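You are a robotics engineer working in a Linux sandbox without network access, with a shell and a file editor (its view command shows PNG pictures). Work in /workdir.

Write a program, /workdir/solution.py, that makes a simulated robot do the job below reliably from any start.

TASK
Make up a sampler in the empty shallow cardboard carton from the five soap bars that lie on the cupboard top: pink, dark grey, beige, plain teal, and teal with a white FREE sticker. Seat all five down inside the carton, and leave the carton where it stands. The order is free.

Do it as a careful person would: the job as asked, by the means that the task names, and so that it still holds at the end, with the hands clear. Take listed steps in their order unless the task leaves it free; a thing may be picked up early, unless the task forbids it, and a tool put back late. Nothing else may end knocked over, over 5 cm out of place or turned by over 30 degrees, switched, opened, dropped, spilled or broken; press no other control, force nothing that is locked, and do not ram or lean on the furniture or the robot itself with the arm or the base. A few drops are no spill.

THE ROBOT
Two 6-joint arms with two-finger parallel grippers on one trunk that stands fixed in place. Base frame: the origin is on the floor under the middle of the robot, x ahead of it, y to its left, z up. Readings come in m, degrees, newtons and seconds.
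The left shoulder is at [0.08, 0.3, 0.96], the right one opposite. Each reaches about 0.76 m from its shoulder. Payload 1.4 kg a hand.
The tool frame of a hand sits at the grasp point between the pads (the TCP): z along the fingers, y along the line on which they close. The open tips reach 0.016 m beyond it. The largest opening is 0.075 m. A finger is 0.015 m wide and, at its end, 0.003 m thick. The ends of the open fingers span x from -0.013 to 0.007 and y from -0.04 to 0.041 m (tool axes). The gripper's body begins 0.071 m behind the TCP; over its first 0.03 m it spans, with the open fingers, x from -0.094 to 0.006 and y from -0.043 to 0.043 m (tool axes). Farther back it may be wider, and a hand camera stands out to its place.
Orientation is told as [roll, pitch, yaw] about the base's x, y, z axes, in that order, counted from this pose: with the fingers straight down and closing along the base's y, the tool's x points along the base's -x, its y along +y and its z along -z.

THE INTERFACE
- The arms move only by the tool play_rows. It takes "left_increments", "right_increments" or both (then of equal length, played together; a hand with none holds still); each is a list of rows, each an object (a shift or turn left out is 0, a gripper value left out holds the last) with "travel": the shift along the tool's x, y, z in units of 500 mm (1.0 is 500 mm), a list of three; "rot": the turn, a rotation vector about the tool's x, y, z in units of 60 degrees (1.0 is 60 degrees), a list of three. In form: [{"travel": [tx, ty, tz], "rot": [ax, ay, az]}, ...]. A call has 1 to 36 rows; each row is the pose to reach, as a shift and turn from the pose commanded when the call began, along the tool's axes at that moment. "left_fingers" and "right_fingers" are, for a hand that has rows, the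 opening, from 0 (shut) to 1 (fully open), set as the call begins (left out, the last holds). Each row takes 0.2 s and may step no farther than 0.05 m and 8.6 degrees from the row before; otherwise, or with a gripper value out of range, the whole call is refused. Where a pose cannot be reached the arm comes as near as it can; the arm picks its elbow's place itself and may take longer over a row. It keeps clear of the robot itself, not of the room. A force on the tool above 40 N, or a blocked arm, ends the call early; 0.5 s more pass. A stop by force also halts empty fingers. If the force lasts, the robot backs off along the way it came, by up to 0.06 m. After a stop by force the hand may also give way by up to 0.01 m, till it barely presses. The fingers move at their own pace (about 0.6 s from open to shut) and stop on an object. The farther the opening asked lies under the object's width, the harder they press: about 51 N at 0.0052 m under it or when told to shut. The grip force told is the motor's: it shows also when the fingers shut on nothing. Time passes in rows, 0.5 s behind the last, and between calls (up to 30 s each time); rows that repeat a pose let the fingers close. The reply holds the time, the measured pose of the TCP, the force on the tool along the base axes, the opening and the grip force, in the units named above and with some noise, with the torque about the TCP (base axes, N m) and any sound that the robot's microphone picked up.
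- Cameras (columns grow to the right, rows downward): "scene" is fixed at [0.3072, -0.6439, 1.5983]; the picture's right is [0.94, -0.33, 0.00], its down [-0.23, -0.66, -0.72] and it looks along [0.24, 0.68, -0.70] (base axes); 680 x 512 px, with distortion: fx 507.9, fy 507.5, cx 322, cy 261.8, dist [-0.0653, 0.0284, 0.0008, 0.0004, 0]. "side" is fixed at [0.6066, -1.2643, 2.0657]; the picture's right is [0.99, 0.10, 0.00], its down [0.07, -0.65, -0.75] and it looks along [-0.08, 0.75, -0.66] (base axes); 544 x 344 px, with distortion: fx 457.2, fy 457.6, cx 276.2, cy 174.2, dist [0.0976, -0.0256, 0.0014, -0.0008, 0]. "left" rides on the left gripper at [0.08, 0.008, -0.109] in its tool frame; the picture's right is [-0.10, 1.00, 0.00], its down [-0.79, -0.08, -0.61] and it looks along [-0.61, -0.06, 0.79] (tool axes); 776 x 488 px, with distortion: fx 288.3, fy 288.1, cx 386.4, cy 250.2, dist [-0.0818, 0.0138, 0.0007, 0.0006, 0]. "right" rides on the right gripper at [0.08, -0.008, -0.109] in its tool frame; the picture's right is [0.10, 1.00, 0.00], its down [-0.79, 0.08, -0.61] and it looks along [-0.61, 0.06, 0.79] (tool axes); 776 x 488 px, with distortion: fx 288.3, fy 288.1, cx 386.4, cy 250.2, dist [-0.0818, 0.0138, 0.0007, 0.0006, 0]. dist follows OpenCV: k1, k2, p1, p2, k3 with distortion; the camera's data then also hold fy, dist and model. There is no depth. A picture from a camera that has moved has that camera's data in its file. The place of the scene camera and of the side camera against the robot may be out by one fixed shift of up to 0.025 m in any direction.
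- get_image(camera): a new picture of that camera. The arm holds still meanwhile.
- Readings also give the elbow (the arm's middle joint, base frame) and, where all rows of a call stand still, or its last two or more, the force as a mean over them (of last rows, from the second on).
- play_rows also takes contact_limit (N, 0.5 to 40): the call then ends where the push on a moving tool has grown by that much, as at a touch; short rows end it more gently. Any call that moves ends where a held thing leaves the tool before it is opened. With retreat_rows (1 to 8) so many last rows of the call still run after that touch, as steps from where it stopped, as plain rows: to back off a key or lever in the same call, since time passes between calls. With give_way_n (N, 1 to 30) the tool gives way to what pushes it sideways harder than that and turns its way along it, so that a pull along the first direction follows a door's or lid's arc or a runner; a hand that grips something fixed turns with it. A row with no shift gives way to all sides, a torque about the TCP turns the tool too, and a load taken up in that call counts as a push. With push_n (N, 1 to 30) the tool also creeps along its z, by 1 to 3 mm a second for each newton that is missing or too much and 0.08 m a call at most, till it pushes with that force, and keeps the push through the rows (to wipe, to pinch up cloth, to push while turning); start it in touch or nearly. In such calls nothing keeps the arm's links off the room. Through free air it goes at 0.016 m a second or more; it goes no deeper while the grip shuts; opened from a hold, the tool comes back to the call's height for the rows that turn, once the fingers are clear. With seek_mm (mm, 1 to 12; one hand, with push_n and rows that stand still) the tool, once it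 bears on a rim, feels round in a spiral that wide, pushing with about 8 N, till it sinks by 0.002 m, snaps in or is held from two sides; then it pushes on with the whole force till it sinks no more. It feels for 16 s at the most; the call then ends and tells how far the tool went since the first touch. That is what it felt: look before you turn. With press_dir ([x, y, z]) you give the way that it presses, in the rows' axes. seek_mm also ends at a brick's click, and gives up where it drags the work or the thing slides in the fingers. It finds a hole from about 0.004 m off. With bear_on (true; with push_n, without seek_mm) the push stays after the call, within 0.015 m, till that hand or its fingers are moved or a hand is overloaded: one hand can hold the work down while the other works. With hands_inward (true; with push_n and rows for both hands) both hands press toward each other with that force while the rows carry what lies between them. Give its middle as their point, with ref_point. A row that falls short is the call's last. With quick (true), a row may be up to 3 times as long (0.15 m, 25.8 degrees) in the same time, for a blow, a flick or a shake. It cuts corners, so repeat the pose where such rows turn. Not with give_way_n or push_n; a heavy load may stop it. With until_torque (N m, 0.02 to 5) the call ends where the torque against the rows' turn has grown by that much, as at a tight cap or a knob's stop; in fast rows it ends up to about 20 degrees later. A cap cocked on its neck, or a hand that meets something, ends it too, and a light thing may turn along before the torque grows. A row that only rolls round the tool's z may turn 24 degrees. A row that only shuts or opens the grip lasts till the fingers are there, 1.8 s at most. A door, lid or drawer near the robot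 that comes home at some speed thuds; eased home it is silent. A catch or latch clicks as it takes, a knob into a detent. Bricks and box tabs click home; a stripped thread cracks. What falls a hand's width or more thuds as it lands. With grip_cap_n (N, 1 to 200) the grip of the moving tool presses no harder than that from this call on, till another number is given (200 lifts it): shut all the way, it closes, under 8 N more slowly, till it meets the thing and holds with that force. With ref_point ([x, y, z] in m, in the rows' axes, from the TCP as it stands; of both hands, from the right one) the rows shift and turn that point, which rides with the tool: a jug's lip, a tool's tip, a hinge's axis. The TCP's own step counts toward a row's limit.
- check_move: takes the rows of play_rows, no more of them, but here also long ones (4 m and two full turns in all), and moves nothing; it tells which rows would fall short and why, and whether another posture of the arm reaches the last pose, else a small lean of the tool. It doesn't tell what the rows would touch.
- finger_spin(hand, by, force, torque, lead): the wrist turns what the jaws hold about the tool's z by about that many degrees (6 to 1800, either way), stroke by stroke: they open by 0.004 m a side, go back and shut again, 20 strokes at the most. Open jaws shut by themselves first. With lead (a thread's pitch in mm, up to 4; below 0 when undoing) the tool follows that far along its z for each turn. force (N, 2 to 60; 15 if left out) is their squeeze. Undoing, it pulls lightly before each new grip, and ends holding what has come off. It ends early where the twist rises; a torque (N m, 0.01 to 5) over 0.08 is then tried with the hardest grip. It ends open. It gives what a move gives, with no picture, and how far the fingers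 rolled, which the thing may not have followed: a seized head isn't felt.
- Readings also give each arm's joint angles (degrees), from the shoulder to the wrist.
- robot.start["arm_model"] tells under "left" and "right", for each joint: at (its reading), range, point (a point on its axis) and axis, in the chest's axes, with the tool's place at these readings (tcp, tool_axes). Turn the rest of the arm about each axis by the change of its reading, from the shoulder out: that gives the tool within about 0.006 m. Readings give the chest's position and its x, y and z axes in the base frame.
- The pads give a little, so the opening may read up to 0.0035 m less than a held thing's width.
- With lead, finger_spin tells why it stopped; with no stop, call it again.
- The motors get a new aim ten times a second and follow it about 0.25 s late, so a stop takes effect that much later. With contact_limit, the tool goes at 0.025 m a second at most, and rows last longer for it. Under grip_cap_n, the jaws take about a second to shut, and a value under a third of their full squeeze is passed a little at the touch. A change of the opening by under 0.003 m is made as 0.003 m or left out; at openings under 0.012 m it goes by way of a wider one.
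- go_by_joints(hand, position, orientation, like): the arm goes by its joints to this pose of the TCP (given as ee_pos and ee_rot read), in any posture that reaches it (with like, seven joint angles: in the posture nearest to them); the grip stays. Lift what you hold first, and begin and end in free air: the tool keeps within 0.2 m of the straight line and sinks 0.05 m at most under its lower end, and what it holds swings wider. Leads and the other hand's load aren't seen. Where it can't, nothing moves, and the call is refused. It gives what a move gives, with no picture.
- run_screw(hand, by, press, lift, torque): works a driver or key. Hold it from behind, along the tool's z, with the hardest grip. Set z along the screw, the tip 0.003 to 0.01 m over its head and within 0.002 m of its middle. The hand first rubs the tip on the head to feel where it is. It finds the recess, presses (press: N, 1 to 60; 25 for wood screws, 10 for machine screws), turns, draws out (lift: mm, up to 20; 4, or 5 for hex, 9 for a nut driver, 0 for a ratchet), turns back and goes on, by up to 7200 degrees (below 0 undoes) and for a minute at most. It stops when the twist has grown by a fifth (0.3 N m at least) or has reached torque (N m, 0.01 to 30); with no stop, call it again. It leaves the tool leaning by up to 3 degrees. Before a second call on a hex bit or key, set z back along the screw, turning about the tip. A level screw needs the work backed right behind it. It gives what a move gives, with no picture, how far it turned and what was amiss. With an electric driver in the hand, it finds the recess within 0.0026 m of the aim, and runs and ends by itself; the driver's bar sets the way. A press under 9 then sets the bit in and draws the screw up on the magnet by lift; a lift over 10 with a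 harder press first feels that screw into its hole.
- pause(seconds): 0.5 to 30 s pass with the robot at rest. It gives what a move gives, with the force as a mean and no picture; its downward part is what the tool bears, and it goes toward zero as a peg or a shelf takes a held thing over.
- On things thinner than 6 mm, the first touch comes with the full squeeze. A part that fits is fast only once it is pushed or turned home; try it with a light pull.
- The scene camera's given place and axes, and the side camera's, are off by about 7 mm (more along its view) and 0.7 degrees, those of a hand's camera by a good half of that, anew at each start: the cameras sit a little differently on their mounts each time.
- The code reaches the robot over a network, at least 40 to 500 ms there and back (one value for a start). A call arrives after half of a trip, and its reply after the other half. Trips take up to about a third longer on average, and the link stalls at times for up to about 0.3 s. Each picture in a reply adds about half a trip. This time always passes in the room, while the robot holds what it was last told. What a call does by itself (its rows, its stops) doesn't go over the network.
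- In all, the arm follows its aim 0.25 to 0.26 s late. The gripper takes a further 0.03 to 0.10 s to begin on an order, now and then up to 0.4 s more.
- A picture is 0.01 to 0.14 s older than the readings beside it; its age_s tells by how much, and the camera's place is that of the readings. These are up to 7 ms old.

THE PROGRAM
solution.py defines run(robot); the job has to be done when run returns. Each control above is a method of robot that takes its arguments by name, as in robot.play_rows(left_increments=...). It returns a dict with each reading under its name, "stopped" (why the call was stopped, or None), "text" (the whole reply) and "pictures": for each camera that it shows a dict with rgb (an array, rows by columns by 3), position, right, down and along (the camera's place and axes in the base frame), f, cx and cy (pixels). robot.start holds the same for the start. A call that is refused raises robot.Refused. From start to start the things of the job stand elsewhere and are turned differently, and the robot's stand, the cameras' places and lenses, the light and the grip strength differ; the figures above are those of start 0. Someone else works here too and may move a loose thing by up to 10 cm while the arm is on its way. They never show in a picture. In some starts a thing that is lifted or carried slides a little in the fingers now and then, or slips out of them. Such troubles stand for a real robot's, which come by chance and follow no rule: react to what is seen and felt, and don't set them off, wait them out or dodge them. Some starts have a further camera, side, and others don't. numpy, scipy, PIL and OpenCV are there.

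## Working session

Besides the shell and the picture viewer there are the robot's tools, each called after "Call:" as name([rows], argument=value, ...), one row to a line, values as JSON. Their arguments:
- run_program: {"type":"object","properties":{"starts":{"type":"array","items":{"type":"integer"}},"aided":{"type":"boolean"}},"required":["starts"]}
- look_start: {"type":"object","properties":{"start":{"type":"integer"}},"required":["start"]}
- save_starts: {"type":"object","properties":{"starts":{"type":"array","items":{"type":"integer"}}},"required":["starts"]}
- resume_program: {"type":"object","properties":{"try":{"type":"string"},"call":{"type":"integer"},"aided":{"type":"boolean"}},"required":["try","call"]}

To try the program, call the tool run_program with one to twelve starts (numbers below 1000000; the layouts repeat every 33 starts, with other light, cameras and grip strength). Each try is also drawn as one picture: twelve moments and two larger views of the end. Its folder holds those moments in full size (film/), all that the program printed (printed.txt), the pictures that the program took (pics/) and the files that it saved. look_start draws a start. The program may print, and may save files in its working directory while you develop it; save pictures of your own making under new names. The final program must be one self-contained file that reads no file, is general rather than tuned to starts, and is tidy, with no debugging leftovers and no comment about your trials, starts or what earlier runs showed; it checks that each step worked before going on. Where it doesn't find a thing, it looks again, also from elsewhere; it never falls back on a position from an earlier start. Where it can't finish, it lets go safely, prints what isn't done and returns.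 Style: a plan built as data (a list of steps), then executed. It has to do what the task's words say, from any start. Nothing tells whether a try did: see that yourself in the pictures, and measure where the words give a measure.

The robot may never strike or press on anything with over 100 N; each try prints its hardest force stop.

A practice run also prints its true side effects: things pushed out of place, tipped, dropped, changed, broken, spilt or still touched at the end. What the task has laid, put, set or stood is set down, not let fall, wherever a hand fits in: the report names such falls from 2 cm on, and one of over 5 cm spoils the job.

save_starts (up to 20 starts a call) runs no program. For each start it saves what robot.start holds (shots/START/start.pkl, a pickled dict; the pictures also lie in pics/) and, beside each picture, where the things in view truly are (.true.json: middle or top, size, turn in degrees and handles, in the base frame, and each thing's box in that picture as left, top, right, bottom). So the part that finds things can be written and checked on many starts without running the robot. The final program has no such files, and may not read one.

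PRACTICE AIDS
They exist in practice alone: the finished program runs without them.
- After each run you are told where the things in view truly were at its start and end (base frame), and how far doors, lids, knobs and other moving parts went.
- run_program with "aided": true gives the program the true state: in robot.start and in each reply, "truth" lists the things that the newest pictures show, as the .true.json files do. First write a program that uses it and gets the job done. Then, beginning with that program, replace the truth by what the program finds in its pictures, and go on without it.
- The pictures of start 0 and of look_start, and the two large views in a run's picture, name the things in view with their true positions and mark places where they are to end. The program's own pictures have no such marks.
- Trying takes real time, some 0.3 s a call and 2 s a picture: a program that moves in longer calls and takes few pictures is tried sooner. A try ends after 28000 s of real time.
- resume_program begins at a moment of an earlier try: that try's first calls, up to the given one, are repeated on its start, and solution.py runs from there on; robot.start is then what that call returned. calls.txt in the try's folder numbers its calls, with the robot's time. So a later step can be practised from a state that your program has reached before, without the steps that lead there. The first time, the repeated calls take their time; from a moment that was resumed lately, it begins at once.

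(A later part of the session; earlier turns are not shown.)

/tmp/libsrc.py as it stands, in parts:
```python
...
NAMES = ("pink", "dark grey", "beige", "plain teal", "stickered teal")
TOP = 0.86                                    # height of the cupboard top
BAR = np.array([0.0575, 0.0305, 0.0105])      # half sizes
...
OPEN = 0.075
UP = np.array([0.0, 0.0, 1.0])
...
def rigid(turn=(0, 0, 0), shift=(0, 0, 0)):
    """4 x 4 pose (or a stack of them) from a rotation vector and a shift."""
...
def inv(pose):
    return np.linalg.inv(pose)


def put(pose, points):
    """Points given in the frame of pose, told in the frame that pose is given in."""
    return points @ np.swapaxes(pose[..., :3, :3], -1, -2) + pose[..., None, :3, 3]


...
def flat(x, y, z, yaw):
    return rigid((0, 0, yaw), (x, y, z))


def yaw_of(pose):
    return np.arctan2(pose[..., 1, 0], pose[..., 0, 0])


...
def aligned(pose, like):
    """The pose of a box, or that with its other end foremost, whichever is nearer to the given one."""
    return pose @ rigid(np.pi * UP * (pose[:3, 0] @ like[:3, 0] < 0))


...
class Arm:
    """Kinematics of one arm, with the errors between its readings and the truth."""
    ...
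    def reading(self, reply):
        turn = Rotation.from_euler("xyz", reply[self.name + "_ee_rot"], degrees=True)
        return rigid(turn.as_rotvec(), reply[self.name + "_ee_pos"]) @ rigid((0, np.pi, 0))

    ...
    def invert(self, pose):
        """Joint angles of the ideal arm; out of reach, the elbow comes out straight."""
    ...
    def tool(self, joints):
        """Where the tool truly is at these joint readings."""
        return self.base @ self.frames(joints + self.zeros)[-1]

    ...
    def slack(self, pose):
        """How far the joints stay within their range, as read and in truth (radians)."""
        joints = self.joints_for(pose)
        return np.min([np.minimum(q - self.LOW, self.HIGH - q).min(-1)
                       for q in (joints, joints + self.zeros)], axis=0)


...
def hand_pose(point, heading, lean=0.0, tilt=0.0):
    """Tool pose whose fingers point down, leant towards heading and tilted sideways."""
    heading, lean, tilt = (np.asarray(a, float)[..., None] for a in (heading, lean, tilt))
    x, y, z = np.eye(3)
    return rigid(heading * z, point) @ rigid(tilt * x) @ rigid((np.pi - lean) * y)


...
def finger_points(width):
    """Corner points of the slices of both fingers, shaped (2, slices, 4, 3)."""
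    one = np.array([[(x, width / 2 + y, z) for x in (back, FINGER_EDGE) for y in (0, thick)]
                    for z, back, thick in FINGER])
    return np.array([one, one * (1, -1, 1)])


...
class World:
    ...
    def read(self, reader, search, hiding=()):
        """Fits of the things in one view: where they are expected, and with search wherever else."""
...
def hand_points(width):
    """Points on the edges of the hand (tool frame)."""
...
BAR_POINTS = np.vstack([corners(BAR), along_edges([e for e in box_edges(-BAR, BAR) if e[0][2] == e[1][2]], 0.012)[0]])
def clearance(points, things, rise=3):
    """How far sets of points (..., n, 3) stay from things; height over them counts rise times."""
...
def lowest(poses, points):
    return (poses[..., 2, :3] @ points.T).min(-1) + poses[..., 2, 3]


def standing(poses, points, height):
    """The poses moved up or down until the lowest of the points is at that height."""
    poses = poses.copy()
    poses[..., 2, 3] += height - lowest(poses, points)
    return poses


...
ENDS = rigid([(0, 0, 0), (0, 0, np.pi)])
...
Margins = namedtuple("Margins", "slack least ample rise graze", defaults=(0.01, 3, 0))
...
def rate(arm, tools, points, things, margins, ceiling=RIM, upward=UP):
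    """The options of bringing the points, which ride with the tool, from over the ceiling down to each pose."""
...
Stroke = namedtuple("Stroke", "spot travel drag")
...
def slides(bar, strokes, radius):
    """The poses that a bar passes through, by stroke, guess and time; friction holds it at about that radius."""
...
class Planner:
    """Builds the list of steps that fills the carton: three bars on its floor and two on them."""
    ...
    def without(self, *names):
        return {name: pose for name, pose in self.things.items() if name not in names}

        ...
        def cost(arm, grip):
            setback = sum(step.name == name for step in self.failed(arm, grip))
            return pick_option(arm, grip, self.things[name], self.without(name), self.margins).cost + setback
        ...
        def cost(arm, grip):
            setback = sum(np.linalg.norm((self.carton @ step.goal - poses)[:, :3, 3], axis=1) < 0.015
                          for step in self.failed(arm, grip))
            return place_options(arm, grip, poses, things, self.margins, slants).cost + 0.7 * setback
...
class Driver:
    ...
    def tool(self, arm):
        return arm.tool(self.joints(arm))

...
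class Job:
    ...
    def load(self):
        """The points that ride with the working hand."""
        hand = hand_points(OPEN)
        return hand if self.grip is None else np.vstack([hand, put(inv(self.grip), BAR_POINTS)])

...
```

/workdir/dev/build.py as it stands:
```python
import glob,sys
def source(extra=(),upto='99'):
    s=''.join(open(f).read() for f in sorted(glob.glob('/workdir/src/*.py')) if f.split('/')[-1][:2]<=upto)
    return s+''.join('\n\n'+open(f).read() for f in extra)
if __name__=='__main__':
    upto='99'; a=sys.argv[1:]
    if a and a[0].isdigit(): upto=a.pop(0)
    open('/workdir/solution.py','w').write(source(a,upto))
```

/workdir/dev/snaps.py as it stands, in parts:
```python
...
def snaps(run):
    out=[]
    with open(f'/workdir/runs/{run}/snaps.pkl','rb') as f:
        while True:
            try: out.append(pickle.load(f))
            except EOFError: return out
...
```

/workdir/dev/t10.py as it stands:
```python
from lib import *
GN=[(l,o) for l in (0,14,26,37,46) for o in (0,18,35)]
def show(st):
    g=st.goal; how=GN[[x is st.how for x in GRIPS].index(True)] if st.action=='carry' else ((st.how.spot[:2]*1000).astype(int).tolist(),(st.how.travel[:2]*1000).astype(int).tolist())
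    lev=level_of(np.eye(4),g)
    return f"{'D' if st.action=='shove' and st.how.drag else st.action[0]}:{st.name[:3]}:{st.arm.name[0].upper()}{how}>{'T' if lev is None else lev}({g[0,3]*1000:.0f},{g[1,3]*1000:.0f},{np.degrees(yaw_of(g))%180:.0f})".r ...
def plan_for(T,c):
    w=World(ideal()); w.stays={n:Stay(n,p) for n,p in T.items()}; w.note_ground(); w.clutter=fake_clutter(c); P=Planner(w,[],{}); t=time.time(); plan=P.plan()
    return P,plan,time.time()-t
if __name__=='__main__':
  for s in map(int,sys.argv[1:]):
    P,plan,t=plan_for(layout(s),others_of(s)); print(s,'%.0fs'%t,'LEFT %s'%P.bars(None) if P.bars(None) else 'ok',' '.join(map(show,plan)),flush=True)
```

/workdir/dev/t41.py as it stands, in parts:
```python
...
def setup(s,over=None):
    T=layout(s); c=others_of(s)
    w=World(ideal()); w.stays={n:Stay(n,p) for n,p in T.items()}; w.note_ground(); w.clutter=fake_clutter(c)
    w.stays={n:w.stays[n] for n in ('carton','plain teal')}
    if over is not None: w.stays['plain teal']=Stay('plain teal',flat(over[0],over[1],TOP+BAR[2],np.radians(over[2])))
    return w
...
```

```bash
cd /workdir/dev && cat > t50.py <<'E'
from lib import *
import re
out=[]
for d in sorted(glob.glob('/workdir/runs/03[0-47]*')):
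    s=int(d.split('start')[1]); S=[]; h=open(d+'/snaps.pkl','rb')
    try:
        while True: S.append(pickle.load(h))
    except EOFError: pass
    txt=open(d+'/log.txt').read()
    steps=[(int(m[1]),m[2],m[3],m[4],m[5]) for m in re.finditer(r'STEP #(\d+) t=\d+ (\w):(\w+):(\w)(.*)',txt)]+[(9999,'','','','')]
    for (c0,act,nm,hand,rest),(c1,*_) in zip(steps,steps[1:]):
        if act!='s' or '>T' not in rest: continue
        X=[x for x in S if c0<x['call']<=c1]; name=[n for n in NAMES if n.startswith(nm)][0]; hand={'L':'left','R':'right'}[hand]
        shut=[x['call'] for x in X if x['kind']=='rows' and x['args'].get(hand+'_fingers')==0]; opn=[x['call'] for x in X if x['kind']=='rows' and x['args'].get(hand+'_fingers')==1]
        if not shut or not opn: continue
        looks=[x for x in X if x['kind']=='look']; L0=[x for x in looks if x['call']<opn[0]][-1]; L1=[x for x in looks if x['call']>opn[0] and name in x['shown']]
        if not L1: continue
        arm=Arm.__new__(Arm); vars(arm).update(L1[0]['arm']) 
        if arm.name!=hand: vars(arm).update(L0['arm'])
        tools=[arm.tool(arm.invert(arm.reading(x['reply']))) for x in X if x['kind']=='rows' and L0['call']<x['call']<opn[0]]
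        m=re.match(r'\(\[(-?\d+),(-?\d+)\],\[(-?\d+),(-?\d+)\]\)',rest); v=np.array(list(map(int,m.groups())))/1000
        b0=L0['after'][name]; b1=aligned(L1[0]['after'][name],b0); b0,b1=[flat(*b[:2,3],TOP+BAR[2],yaw_of(b)) for b in (b0,b1)]
        out.append(dict(run=d.split('/')[-1],call=c0,b0=b0,b1=b1,spot=np.r_[v[:2],0],travel=np.r_[v[2:],0],tools=np.array(tools),carton=L0['after']['carton']))
pickle.dump(out,open('cache/shoves.pkl','wb'))
for o in out:
    b0,b1=o['b0'],o['b1']; st=Stroke(o['spot'],o['travel'],False); e=slides(b0,[st],.064)[0,1,-1]; sp=o['spot']@b0[:3,:3]; ax=np.argmax(abs(sp)/BAR); n=-b0[:3,ax]*np.sign(sp[ax])
    sl=np.degrees(np.arctan2(np.cross(n,o['travel'])[2],n@o['travel'])); T=o['tools']; low=lowest(T,hand_points(0.0))-TOP; k=np.flatnonzero(low<.019)
    if not len(k): continue
    z=T[k[len(k)//2]][:3,2]; f=lambda p:'%4.0f %4.0f %4.0f'%(*(inv(b0)@p)[:2,3]*1000,np.degrees(yaw_of(inv(b0)@p)))
    print('%-12s'%o['run'],'spot %3.0f %3.0f'%tuple(sp[:2]*1000),'slant %3.0f L%3.0f'%(sl,np.linalg.norm(o['travel'])*1000),'h %2.0f'%(np.median(low[k])*1000),'z.n %5.2f lean %2.0f'%(z@n,np.degrees(np.arccos(-z[2]))),'pred',f(e),'true',f(b1))
E
python3 t50.py
```

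```text
030_start22  spot -39 -31 slant  30 L 89 h 10 z.n -0.73 lean 58 pred  -34   47  -38 true   -3   19  -24
030_start22  spot  -0  30 slant -30 L 89 h  9 z.n  0.14 lean 60 pred  -35  -76   19 true    2  -56   29
030_start22  spot -39 -30 slant  30 L 90 h 13 z.n -0.43 lean 52 pred  -34   47  -38 true  -19   26  -27
030_start22  spot  20  30 slant -29 L 29 h  9 z.n  0.44 lean 59 pred  -15  -25   -1 true  -10  -25   -2
030_start22  spot -19 -30 slant  30 L 29 h 12 z.n -0.06 lean 44 pred  -10   21  -10 true   -3   11   -8
030_start22  spot  19  30 slant -30 L 30 h  8 z.n  0.21 lean 59 pred  -15  -25   -1 true   -8  -19   -3
030_start55  spot -39 -31 slant  30 L 89 h 12 z.n -0.73 lean 58 pred  -34   47  -38 true  -22   31  -32
030_start55  spot  19  30 slant -30 L 89 h 10 z.n  0.03 lean 59 pred  -46  -76   -2 true  -32  -70    1
031_start66  spot -39  30 slant  -0 L 89 h 13 z.n -0.80 lean 54 pred    9  -61   35 true   12  -58   34
031_start68  spot -19 -30 slant   1 L 89 h 11 z.n -0.69 lean 45 pred    9   80  -23 true    8   66  -25
031_start68  spot   0 -30 slant  -0 L 29 h  8 z.n -0.10 lean 30 pred    0   29    0 true    0   23   -2
031_start69  spot  56  20 slant   0 L 89 h  9 z.n  0.03 lean 37 pred  -81  -16   17 true  -20  -57    0
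031_start70  spot   1 -30 slant  -0 L 89 h  9 z.n -0.43 lean 26 pred   -0   89    1 true   -0   91    1
031_start70  spot  39 -30 slant   0 L 59 h  8 z.n -0.42 lean 25 pred   -9   42   22 true  -13   41   29
031_start70  spot -20  30 slant   0 L 89 h 12 z.n -0.65 lean 54 pred   10  -79   23 true    5  -80   20
031_start71  spot  19  30 slant  -0 L 90 h  9 z.n -0.44 lean 26 pred  -10  -80  -22 true   -9  -89  -17
031_start71  spot  40 -30 slant   0 L 89 h 12 z.n -0.74 lean 48 pred  -10   61   35 true  -10   63   34
031_start77  spot -39 -30 slant   0 L 60 h 14 z.n -0.27 lean 43 pred    9   42  -23 true    9   30  -19
031_start81  spot  21  30 slant  -0 L 60 h 10 z.n -0.31 lean 35 pred   -7  -53  -15 true   -8  -38  -20
031_start82  spot  19 -29 slant  -0 L 89 h 11 z.n -0.13 lean 35 pred   -9   79   23 true  -12   67   28
031_start85  spot -39  31 slant   0 L 60 h  7 z.n -0.26 lean 15 pred    9  -43   22 true -104   15    2
031_start85  spot  39  31 slant   0 L 60 h 10 z.n -0.35 lean 44 pred   -9  -42  -23 true   -8  -33  -29
031_start85  spot -57  10 slant   0 L 59 h  6 z.n -0.00 lean  0 pred   58   -5   -6 true   59   -3   -3
031_start90  spot -20 -30 slant -30 L 89 h 14 z.n -0.84 lean 57 pred   46   76   -4 true   29   66   -2
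031_start90  spot -39 -30 slant  -0 L 59 h 10 z.n -0.57 lean 39 pred    9   42  -22 true    5   30  -22
032_start107 spot -57 -10 slant -32 L 29 h  8 z.n -0.82 lean 55 pred   22   -6    9 true   10   -4    4
032_start108 spot -40  29 slant   0 L 59 h  9 z.n -0.32 lean 38 pred    9  -42   22 true   10  -35   30
032_start112 spot -20  29 slant   0 L 89 h 12 z.n -0.66 lean 54 pred   10  -79   23 true    7  -73   26
032_start113 spot  39 -30 slant -30 L 59 h 11 z.n -0.58 lean 36 pred   20   32   25 true   15   33   25
032_start119 spot  40 -30 slant  -0 L 59 h 10 z.n -0.51 lean 31 pred   -8   42   22 true   -8   33   29
032_start122 spot -40  30 slant   0 L 59 h 11 z.n -0.50 lean 31 pred    9  -42   22 true   11  -32   28
032_start99  spot -39  30 slant   0 L 89 h 14 z.n -0.81 lean 54 pred   10  -61   35 true   13  -55   33
033_start132 spot -39  30 slant  -0 L 89 h 14 z.n -0.80 lean 54 pred    9  -61   35 true   10  -59   29
033_start135 spot  56  20 slant  -0 L 89 h  9 z.n  0.02 lean 36 pred  -80  -15   17 true  -68  -11   23
033_start136 spot -20 -30 slant  -0 L 89 h  7 z.n -0.33 lean 31 pred   11   79  -22 true   22   72  -36
033_start136 spot  39 -30 slant   0 L 59 h  9 z.n -0.44 lean 26 pred   -9   42   22 true  -14   45   30
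033_start136 spot -20  30 slant   0 L 89 h 14 z.n -0.65 lean 54 pred   10  -79   23 true    5  -76   19
033_start140 spot -57 -10 slant -31 L 29 h  9 z.n -0.81 lean 55 pred   22   -6    9 true   11   -3    5
033_start146 spot  39 -30 slant -30 L 59 h 11 z.n -0.58 lean 35 pred   21   31   25 true   12   31   25
034_start165 spot -39  30 slant  -0 L 89 h 14 z.n -0.81 lean 54 pred    9  -61   35 true   10  -56   28
034_start165 spot  40 -29 slant  -0 L 90 h  7 z.n  0.75 lean 52 pred   -9   61   35 true  -16   49   46
034_start168 spot  56  20 slant  -0 L 89 h  9 z.n  0.01 lean 36 pred  -80  -15   17 true  -65  -14   23
034_start169 spot  39 -30 slant   0 L 59 h 11 z.n -0.44 lean 26 pred   -9   42   22 true  -15   49   32
034_start169 spot -20  30 slant   0 L 89 h 15 z.n -0.65 lean 54 pred   10  -79   23 true    7  -76   22
034_start181 spot  -1 -30 slant  -0 L 89 h 13 z.n -0.12 lean 31 pred    1   89   -1 true   -2   86   -2
034_start187 spot -39 -31 slant  30 L 89 h 14 z.n -0.72 lean 60 pred  -34   47  -38 true  -20   29  -26
034_start187 spot  20  30 slant -30 L 89 h 10 z.n  0.10 lean 60 pred  -46  -76   -2 true  -29  -70   -2
034_start198 spot -39  30 slant   0 L 89 h 14 z.n -0.80 lean 54 pred   10  -61   35 true   10  -61   28
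034_start198 spot  39 -30 slant   0 L 60 h  8 z.n  0.72 lean 47 pred   -9   42   23 true   -7   33   31
037_start29  spot  -1 -30 slant  -0 L 90 h 15 z.n -0.62 lean 55 pred    1   90   -1 true   -9   71    7
037_start29  spot  -1 -30 slant   0 L 89 h 14 z.n -0.49 lean 42 pred    0   89   -1 true   -3   71   -1
037_start31  spot  39  30 slant  31 L 29 h 11 z.n  0.45 lean 48 pred   10  -16  -13 true   -2  -10  -10
037_start31  spot  39 -30 slant -30 L 90 h 12 z.n -0.50 lean 60 pred   35   48   38 true    1   11   10
037_start31  spot  39  30 slant  29 L 29 h 10 z.n  0.45 lean 48 pred    9  -16  -13 true   -4  -11  -10
037_start31  spot  39 -31 slant -30 L 89 h 12 z.n -0.50 lean 60 pred   34   47   37 true    2   19   20
037_start31  spot  49  30 slant  31 L 29 h  7 z.n  0.15 lean 47 pred    9  -13  -13 true    1    1   -0
037_start31  spot  49  30 slant  31 L 29 h  7 z.n  0.24 lean 47 pred    9  -13  -13 true    0    1    0
037_start31  spot  49  30 slant  31 L 29 h  6 z.n  0.24 lean 47 pred    9  -13  -13 true    0    0    0
037_start31  spot  49  30 slant  31 L 29 h  6 z.n  0.25 lean 48 pred    9  -13  -13 true    0    1    0
037_start31  spot  49  30 slant  31 L 29 h  7 z.n  0.14 lean 47 pred    9  -13  -13 true    1    1   -0
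037_start31  spot  49  30 slant  31 L 29 h  6 z.n  0.24 lean 47 pred    9  -13  -13 true   -0   -0   -1
037_start31  spot  50  30 slant  30 L 30 h  5 z.n  0.24 lean 47 pred    9  -14  -13 true    0    1    0
037_start31  spot  50  30 slant  31 L 29 h  5 z.n  0.25 lean 48 pred   10  -13  -13 true    0    0   -0
037_start31  spot  50  30 slant  30 L 30 h  5 z.n  0.25 lean 47 pred    9  -14  -13 true    0    0   -0
037_start31  spot  50  30 slant  30 L 30 h  7 z.n  0.25 lean 47 pred    9  -14  -13 true    0    1    0
037_start31  spot  50  30 slant  30 L 30 h  6 z.n  0.25 lean 47 pred    9  -14  -13 true    0    1    0
037_start31  spot  50  30 slant  30 L 30 h  6 z.n  0.25 lean 48 pred    9  -14  -13 true    0    1   -0
037_start31  spot  50  30 slant  30 L 30 h  4 z.n  0.26 lean 48 pred    9  -14  -13 true    0    0    0
037_start57  spot -39 -31 slant   0 L 89 h 16 z.n -0.72 lean 50 pred   10   61  -35 true    5   44  -38
037_start62  spot  -0 -30 slant  -0 L 90 h 15 z.n -0.49 lean 53 pred    0   90   -1 true  -18   79   18
037_start62  spot  -0 -30 slant  -0 L 90 h 13 z.n -0.46 lean 37 pred    0   90   -0 true   -1   81   -7
037_start64  spot  39  30 slant  31 L 29 h 10 z.n  0.35 lean 47 pred   10  -16  -13 true   -2  -13  -14
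037_start64  spot  39 -30 slant -30 L 90 h 11 z.n -0.53 lean 59 pred   35   47   38 true    6   20   20
037_start64  spot  39  31 slant  29 L 29 h 10 z.n  0.28 lean 48 pred    9  -16  -13 true   -0  -10  -10
037_start64  spot  39 -30 slant -30 L 89 h  9 z.n -0.31 lean 59 pred   35   47   38 true    3   21   23
037_start64  spot  50  30 slant  31 L 29 h  8 z.n  0.01 lean 44 pred   10  -13  -13 true    0    0   -0
037_start64  spot  50  30 slant  31 L 29 h  6 z.n  0.01 lean 44 pred   10  -13  -13 true    0    0   -0
037_start64  spot  50  30 slant  32 L 29 h  7 z.n  0.01 lean 44 pred   10  -13  -13 true    0    0    0
037_start64  spot  50  30 slant  32 L 29 h  6 z.n  0.01 lean 44 pred   10  -13  -13 true    0    0    0
037_start64  spot  50  30 slant  32 L 29 h  6 z.n  0.01 lean 44 pred   10  -13  -13 true    1    1    0
037_start64  spot  50  30 slant  32 L 29 h  8 z.n  0.01 lean 44 pred   10  -13  -13 true    0    0   -0
037_start64  spot  50  30 slant  30 L 29 h  6 z.n  0.02 lean 44 pred    9  -14  -13 true    0    0    0
037_start64  spot  50  30 slant  31 L 59 h  6 z.n  0.19 lean 38 pred   22  -26  -26 true    0   -2   -1
037_start64  spot  49  30 slant  31 L 29 h  6 z.n  0.20 lean 38 pred   10  -13  -13 true   -0   -0   -1
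037_start64  spot  49  31 slant  31 L 29 h  6 z.n  0.12 lean 41 pred   10  -13  -13 true    0   -1   -2
037_start64  spot  49  31 slant  31 L 30 h  7 z.n  0.22 lean 38 pred   10  -13  -13 true   -0   -0   -0
037_start64  spot  49  31 slant  31 L 30 h  6 z.n  0.22 lean 38 pred   10  -13  -13 true   -0   -0    0
037_start64  spot  49  31 slant  31 L 30 h  7 z.n  0.22 lean 38 pred   10  -13  -13 true   -0   -0    0
037_start74  spot -20  30 slant  30 L 29 h 11 z.n -0.06 lean 50 pred   15  -25    1 true    3  -24    8
037_start95  spot  -0 -30 slant   0 L 90 h 17 z.n -0.56 lean 55 pred    0   90   -1 true  -15   56   17
037_start95  spot -57  21 slant  30 L 89 h  7 z.n  0.24 lean 38 pred   55   16  -35 true   27   -2  -18
037_start95  spot  -0 -30 slant   0 L 59 h 14 z.n -0.45 lean 46 pred   -0   59   -0 true   -0   37   -1
037_start97  spot  39  30 slant  31 L 29 h  7 z.n  0.36 lean 47 pred   10  -16  -13 true  -49   15    2
037_start97  spot  50 -30 slant -29 L 29 h 10 z.n -0.54 lean 51 pred    9   13   13 true   -1    5    7
```

```bash
cd /workdir/dev && cat > t51.py <<'E'
from t41 import *
w=setup(31); P=Planner(w,[],{}); others=P.without('plain teal'); arm=w.arms[0]; hand=hand_points(OPEN)
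for b in ((.723,.079,113),(.724,.025,122),(.713,.128,16),(.731,.118,47)):
  if b[2]==16: others=Planner(setup(29),[],{}).without('plain teal')
  if b[2]==47: others=Planner(setup(24),[],{}).without('plain teal')
  bar=flat(b[0],b[1],TOP+BAR[2],np.radians(b[2])); print(b)
  for off in (.035,.045,.052):
    for turn in (0,7,14,20,26):
      row=[]
      for roll in (0,6,12):
        best=(-9,)
        for lean in range(30,60,2):
          for h in (.002,.006,.010):
            for end in ENDS:
              for sg,sr in itertools.product((-1,1),(-1,1)):
                g=rigid(shift=(-off,0,0))@rigid(np.radians(sg*turn)*UP)@rigid((np.radians(sr*roll),0,0))@hand_pose((0,0,0),0,np.radians(lean))
                tips=finger_points(2*BAR[1]); g=standing(g,tips.reshape(-1,3),h-BAR[2])
                if max(lowest(g,t.reshape(-1,3)) for t in tips)>BAR[2]-.005 or lowest(g,hand[hand[:,2]<-.05])<.004-BAR[2]: continue
                t=bar@end@g; sl=arm.slack(t)
                if sl>best[0] and clearance(put(t,hand),others)>.002: best=(sl,lean,h*1000)
        row.append('%5.2f l%d h%d'%best if len(best)>1 else '-')
      print('  off',off,'turn',turn,' | '.join(row),flush=True)
E
timeout 550 python3 t51.py
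```

```text
(0.723, 0.079, 113)
  off 0.035 turn 0 -0.30 l30 h2 | -0.30 l30 h2 | -0.30 l30 h2
  off 0.035 turn 7 -0.30 l30 h2 | -0.30 l30 h2 | -0.30 l30 h2
  off 0.035 turn 14 -0.30 l30 h2 | -0.30 l30 h2 | -0.30 l30 h2
  off 0.035 turn 20 -0.30 l30 h2 | -0.30 l30 h2 | -0.30 l30 h2
  off 0.035 turn 26 -0.30 l30 h2 | -0.30 l30 h2 | -0.30 l30 h2
  off 0.045 turn 0 -0.30 l30 h2 | -0.30 l30 h2 | -0.30 l30 h2
  off 0.045 turn 7 -0.30 l30 h2 | -0.30 l30 h2 | -0.30 l30 h2
  off 0.045 turn 14 -0.30 l30 h2 | -0.30 l30 h2 | -0.09 l50 h2
  off 0.045 turn 20 -0.30 l30 h2 | -0.30 l30 h2 | -0.11 l48 h2
  off 0.045 turn 26 -0.17 l52 h10 | -0.05 l50 h2 |  0.00 l48 h2
  off 0.052 turn 0 -0.30 l30 h2 | -0.30 l30 h2 | -0.30 l30 h2
  off 0.052 turn 7 -0.30 l30 h2 | -0.30 l30 h2 | -0.30 l30 h2
  off 0.052 turn 14 -0.30 l30 h2 | -0.30 l30 h2 |  0.02 l50 h2
  off 0.052 turn 20 -0.30 l30 h2 | -0.13 l50 h2 |  0.14 l50 h2
  off 0.052 turn 26 -0.03 l52 h10 |  0.05 l50 h2 |  0.21 l50 h2
(0.724, 0.025, 122)
  off 0.035 turn 0 -0.69 l30 h2 | -0.30 l30 h2 | -0.30 l30 h2
  off 0.035 turn 7 -0.30 l30 h10 | -0.30 l30 h2 | -0.30 l30 h2
  off 0.035 turn 14 -0.30 l30 h10 | -0.30 l30 h2 | -0.30 l30 h2
  off 0.035 turn 20 -0.30 l30 h2 | -0.30 l30 h2 | -0.30 l30 h2
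  off 0.035 turn 26 -0.30 l30 h2 | -0.30 l30 h2 | -0.30 l30 h2
  off 0.045 turn 0 -0.70 l30 h2 | -0.30 l30 h6 | -0.30 l30 h2
  off 0.045 turn 7 -0.59 l30 h2 | -0.30 l30 h6 | -0.30 l30 h2
  off 0.045 turn 14 -0.47 l30 h2 | -0.30 l30 h6 | -0.30 l30 h2
  off 0.045 turn 20 -0.41 l30 h2 | -0.30 l30 h2 | -0.30 l30 h2
  off 0.045 turn 26 -0.30 l30 h10 | -0.30 l30 h2 | -0.30 l30 h2
  off 0.052 turn 0 -0.70 l30 h2 | -0.64 l30 h2 | -0.30 l30 h2
  off 0.052 turn 7 -0.59 l30 h2 | -0.54 l30 h2 | -0.30 l30 h2
  off 0.052 turn 14 -0.48 l30 h2 | -0.50 l30 h2 | -0.30 l30 h2
  off 0.052 turn 20 -0.41 l30 h2 | -0.30 l30 h6 | -0.30 l30 h2
  off 0.052 turn 26 -0.37 l30 h2 | -0.30 l30 h2 | -0.30 l30 h2
(0.713, 0.128, 16)
  off 0.035 turn 0 -0.30 l30 h2 |  0.16 l48 h6 |  0.40 l50 h2
  off 0.035 turn 7  0.32 l52 h10 |  0.35 l50 h6 |  0.38 l48 h2
  off 0.035 turn 14 -0.30 l30 h2 | -0.30 l30 h2 | -0.30 l30 h2
  off 0.035 turn 20 -0.30 l30 h2 | -0.30 l30 h2 | -0.30 l30 h2
  off 0.035 turn 26 -0.30 l30 h6 | -0.30 l30 h2 | -0.30 l30 h2
  off 0.045 turn 0 -0.30 l30 h2 | -0.12 l42 h2 |  0.42 l48 h2
  off 0.045 turn 7  0.11 l46 h10 |  0.36 l48 h6 |  0.39 l46 h2
  off 0.045 turn 14 -0.12 l42 h10 | -0.30 l30 h2 | -0.30 l30 h2
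  off 0.045 turn 20 -0.30 l30 h2 | -0.08 l40 h6 | -0.30 l30 h2
  off 0.045 turn 26 -0.30 l30 h10 | -0.30 l30 h2 | -0.30 l30 h2
  off 0.052 turn 0 -0.77 l30 h2 | -0.30 l30 h2 |  0.34 l44 h2
  off 0.052 turn 7 -0.16 l42 h10 |  0.24 l44 h6 |  0.38 l44 h2
  off 0.052 turn 14 -0.30 l30 h2 | -0.30 l30 h2 | -0.58 l30 h2
  off 0.052 turn 20 -0.30 l30 h10 | -0.30 l30 h2 |  0.02 l38 h2
  off 0.052 turn 26 -0.41 l30 h2 | -0.30 l30 h6 | -0.30 l30 h2
(0.731, 0.118, 47)
  off 0.035 turn 0 -0.30 l30 h6 | -0.30 l30 h2 | -0.30 l30 h2
  off 0.035 turn 7 -0.30 l30 h2 | -0.30 l30 h2 | -0.30 l30 h2
  off 0.035 turn 14 -0.30 l30 h2 | -0.30 l30 h2 | -0.30 l30 h2
  off 0.035 turn 20 -0.30 l30 h2 | -0.30 l30 h2 | -0.30 l30 h2
  off 0.035 turn 26 -0.30 l30 h2 | -0.30 l30 h2 | -0.30 l30 h2
  off 0.045 turn 0 -0.30 l30 h2 | -0.30 l30 h2 | -0.30 l30 h2
  off 0.045 turn 7 -0.30 l30 h2 | -0.30 l30 h2 | -0.30 l30 h2
  off 0.045 turn 14 -0.30 l30 h2 | -0.30 l30 h2 | -0.30 l30 h2
  off 0.045 turn 20 -0.30 l30 h2 | -0.30 l30 h2 | -0.30 l30 h2
  off 0.045 turn 26 -0.30 l30 h2 | -0.30 l30 h2 | -0.30 l30 h2
  off 0.052 turn 0 -0.30 l30 h2 | -0.30 l30 h2 | -0.30 l30 h2
  off 0.052 turn 7 -0.30 l30 h2 | -0.30 l30 h2 | -0.30 l30 h2
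  off 0.052 turn 14 -0.30 l30 h2 | -0.30 l30 h2 | -0.30 l30 h2
  off 0.052 turn 20 -0.30 l30 h2 | -0.30 l30 h2 | -0.30 l30 h2
  off 0.052 turn 26 -0.30 l30 h2 | -0.30 l30 h2 | -0.30 l30 h2
```

```bash
cd /workdir/dev && cat > t52.py <<'E'
from t41 import *
w=setup(31); P=Planner(w,[],{}); others=P.without('plain teal'); arm=w.arms[0]; hand=hand_points(OPEN); tips=finger_points(2*BAR[1])
def family(offs,turns,rolls,leans,hs):
    G=[]
    for off,turn,roll,lean,h in itertools.product(offs,turns,rolls,leans,hs):
        g=rigid(shift=(-off,0,0))@rigid(np.radians(turn)*UP)@rigid((np.radians(roll),0,0))@hand_pose((0,0,0),0,np.radians(lean))
        g=standing(g,tips.reshape(-1,3),h-BAR[2])
        if max(lowest(g,t.reshape(-1,3)) for t in tips)>BAR[2]-.005 or lowest(g,hand[hand[:,2]<-.05])<.003-BAR[2]: continue
        G+=[e@g for e in ENDS]
    return np.array(G)
F={'now':family((0,.018,.035),(-7,0,7),(0,),(26,37,46),(.002,)),
   'roll9':family((.018,.035),(-7,0,7),(-9,-5,0,5,9),(37,42,46),(.002,)),
   'roll9t14':family((.018,.035),(-14,-7,0,7,14),(-9,-5,0,5,9),(37,42,46),(.002,)),
   'roll9t14o45l52':family((.035,.045),(-14,-7,0,7,14),(-9,-5,0,5,9),(37,42,46,49,52),(.002,.007)),
   'all':family((.035,.045),(-21,-14,-7,0,7,14,21),(-12,-6,0,6,12),(37,42,46,49,52),(.002,.007))}
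for nm,G in F.items():
    print(nm,len(G)); ys=np.arange(.13,.055,-.01); print('   ',*['%9.0f'%(y*1000) for y in ys])
    for x in np.arange(.75,.68,-.01):
        row=[]
        for y in ys:
            ok=[]
            for yaw in range(105,175,5):
                bar=flat(x,y,TOP+BAR[2],np.radians(yaw))
                if clearance(put(bar,BAR_POINTS),others)>0 and np.isfinite(rate(arm,bar@G,hand,others,Margins(.02,.003)).cost.min()): ok.append(yaw)
            row.append('%5d-%d'%(ok[0],ok[-1]) if ok else '        .')
        print('%.0f'%(x*1000),*row,flush=True)
E
timeout 550 python3 t52.py
```

```text
now 54
          130       120       110       100        90        80        70        60
750         .         .         .         .         .         .         .         .
740         .         .         .         .         .         .         .         .
730   155-165         .         .         .         .         .         .         .
720   145-165   145-160   145-150         .         .         .         .         .
710   135-165   135-160   140-150         .         .         .         .         .
700   130-165   130-160   130-150   130-130         .         .         .         .
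690   125-165   125-155   125-140   125-125         .         .         .         .
roll9 180
          130       120       110       100        90        80        70        60
750         .         .         .         .         .         .         .         .
740         .         .         .         .         .         .         .         .
730   140-170   145-170         .         .         .         .         .         .
720   130-170   135-165   135-150         .         .         .         .         .
710   125-170   125-170   125-170   130-135         .         .         .         .
700   120-170   120-165   120-150   120-130         .         .         .         .
690   115-170   115-160   115-145   115-130         .         .         .         .
roll9t14 300
          130       120       110       100        90        80        70        60
750         .         .         .         .         .         .         .         .
740         .         .         .         .         .         .         .         .
730   140-170   145-170         .         .         .         .         .         .
720   125-170   130-170   130-155         .         .         .         .         .
710   120-170   120-170   120-170   125-140         .         .         .         .
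700   115-170   115-170   115-150   115-135         .         .         .         .
690   110-170   110-160   110-145   110-135         .         .         .         .
roll9t14o45l52 700
          130       120       110       100        90        80        70        60
750   135-170   135-170   135-170   140-170   150-170   150-160         .         .
740   130-170   130-170   130-170   130-170   130-170   150-160         .         .
730   120-170   125-170   125-170   125-160   125-160   125-130         .         .
720   120-170   120-170   120-160   120-155   120-140   120-130         .         .
710   115-170   115-170   115-160   115-145   115-135   115-125         .         .
700   110-170   110-165   110-150   110-140   110-130   110-110         .         .
690   105-170   105-160   105-150   105-140   105-130   105-105         .         .
all 980
          130       120       110       100        90        80        70        60
750   130-170   130-170   130-170   135-170   145-170   150-160         .         .
740   120-170   125-170   125-170   125-170   125-170   150-160   150-155         .
730   115-170   115-170   115-170   120-165   120-165   120-160         .   170-170
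720   110-170   110-170   110-165   110-155   110-155   115-130   170-170         .
710   105-170   105-170   105-160   105-145   105-135   110-125   110-110         .
700   105-170   105-165   105-150   105-140   105-135   105-115         .         .
690   105-170   105-160   105-150   105-140   105-135   105-105         .         .
```

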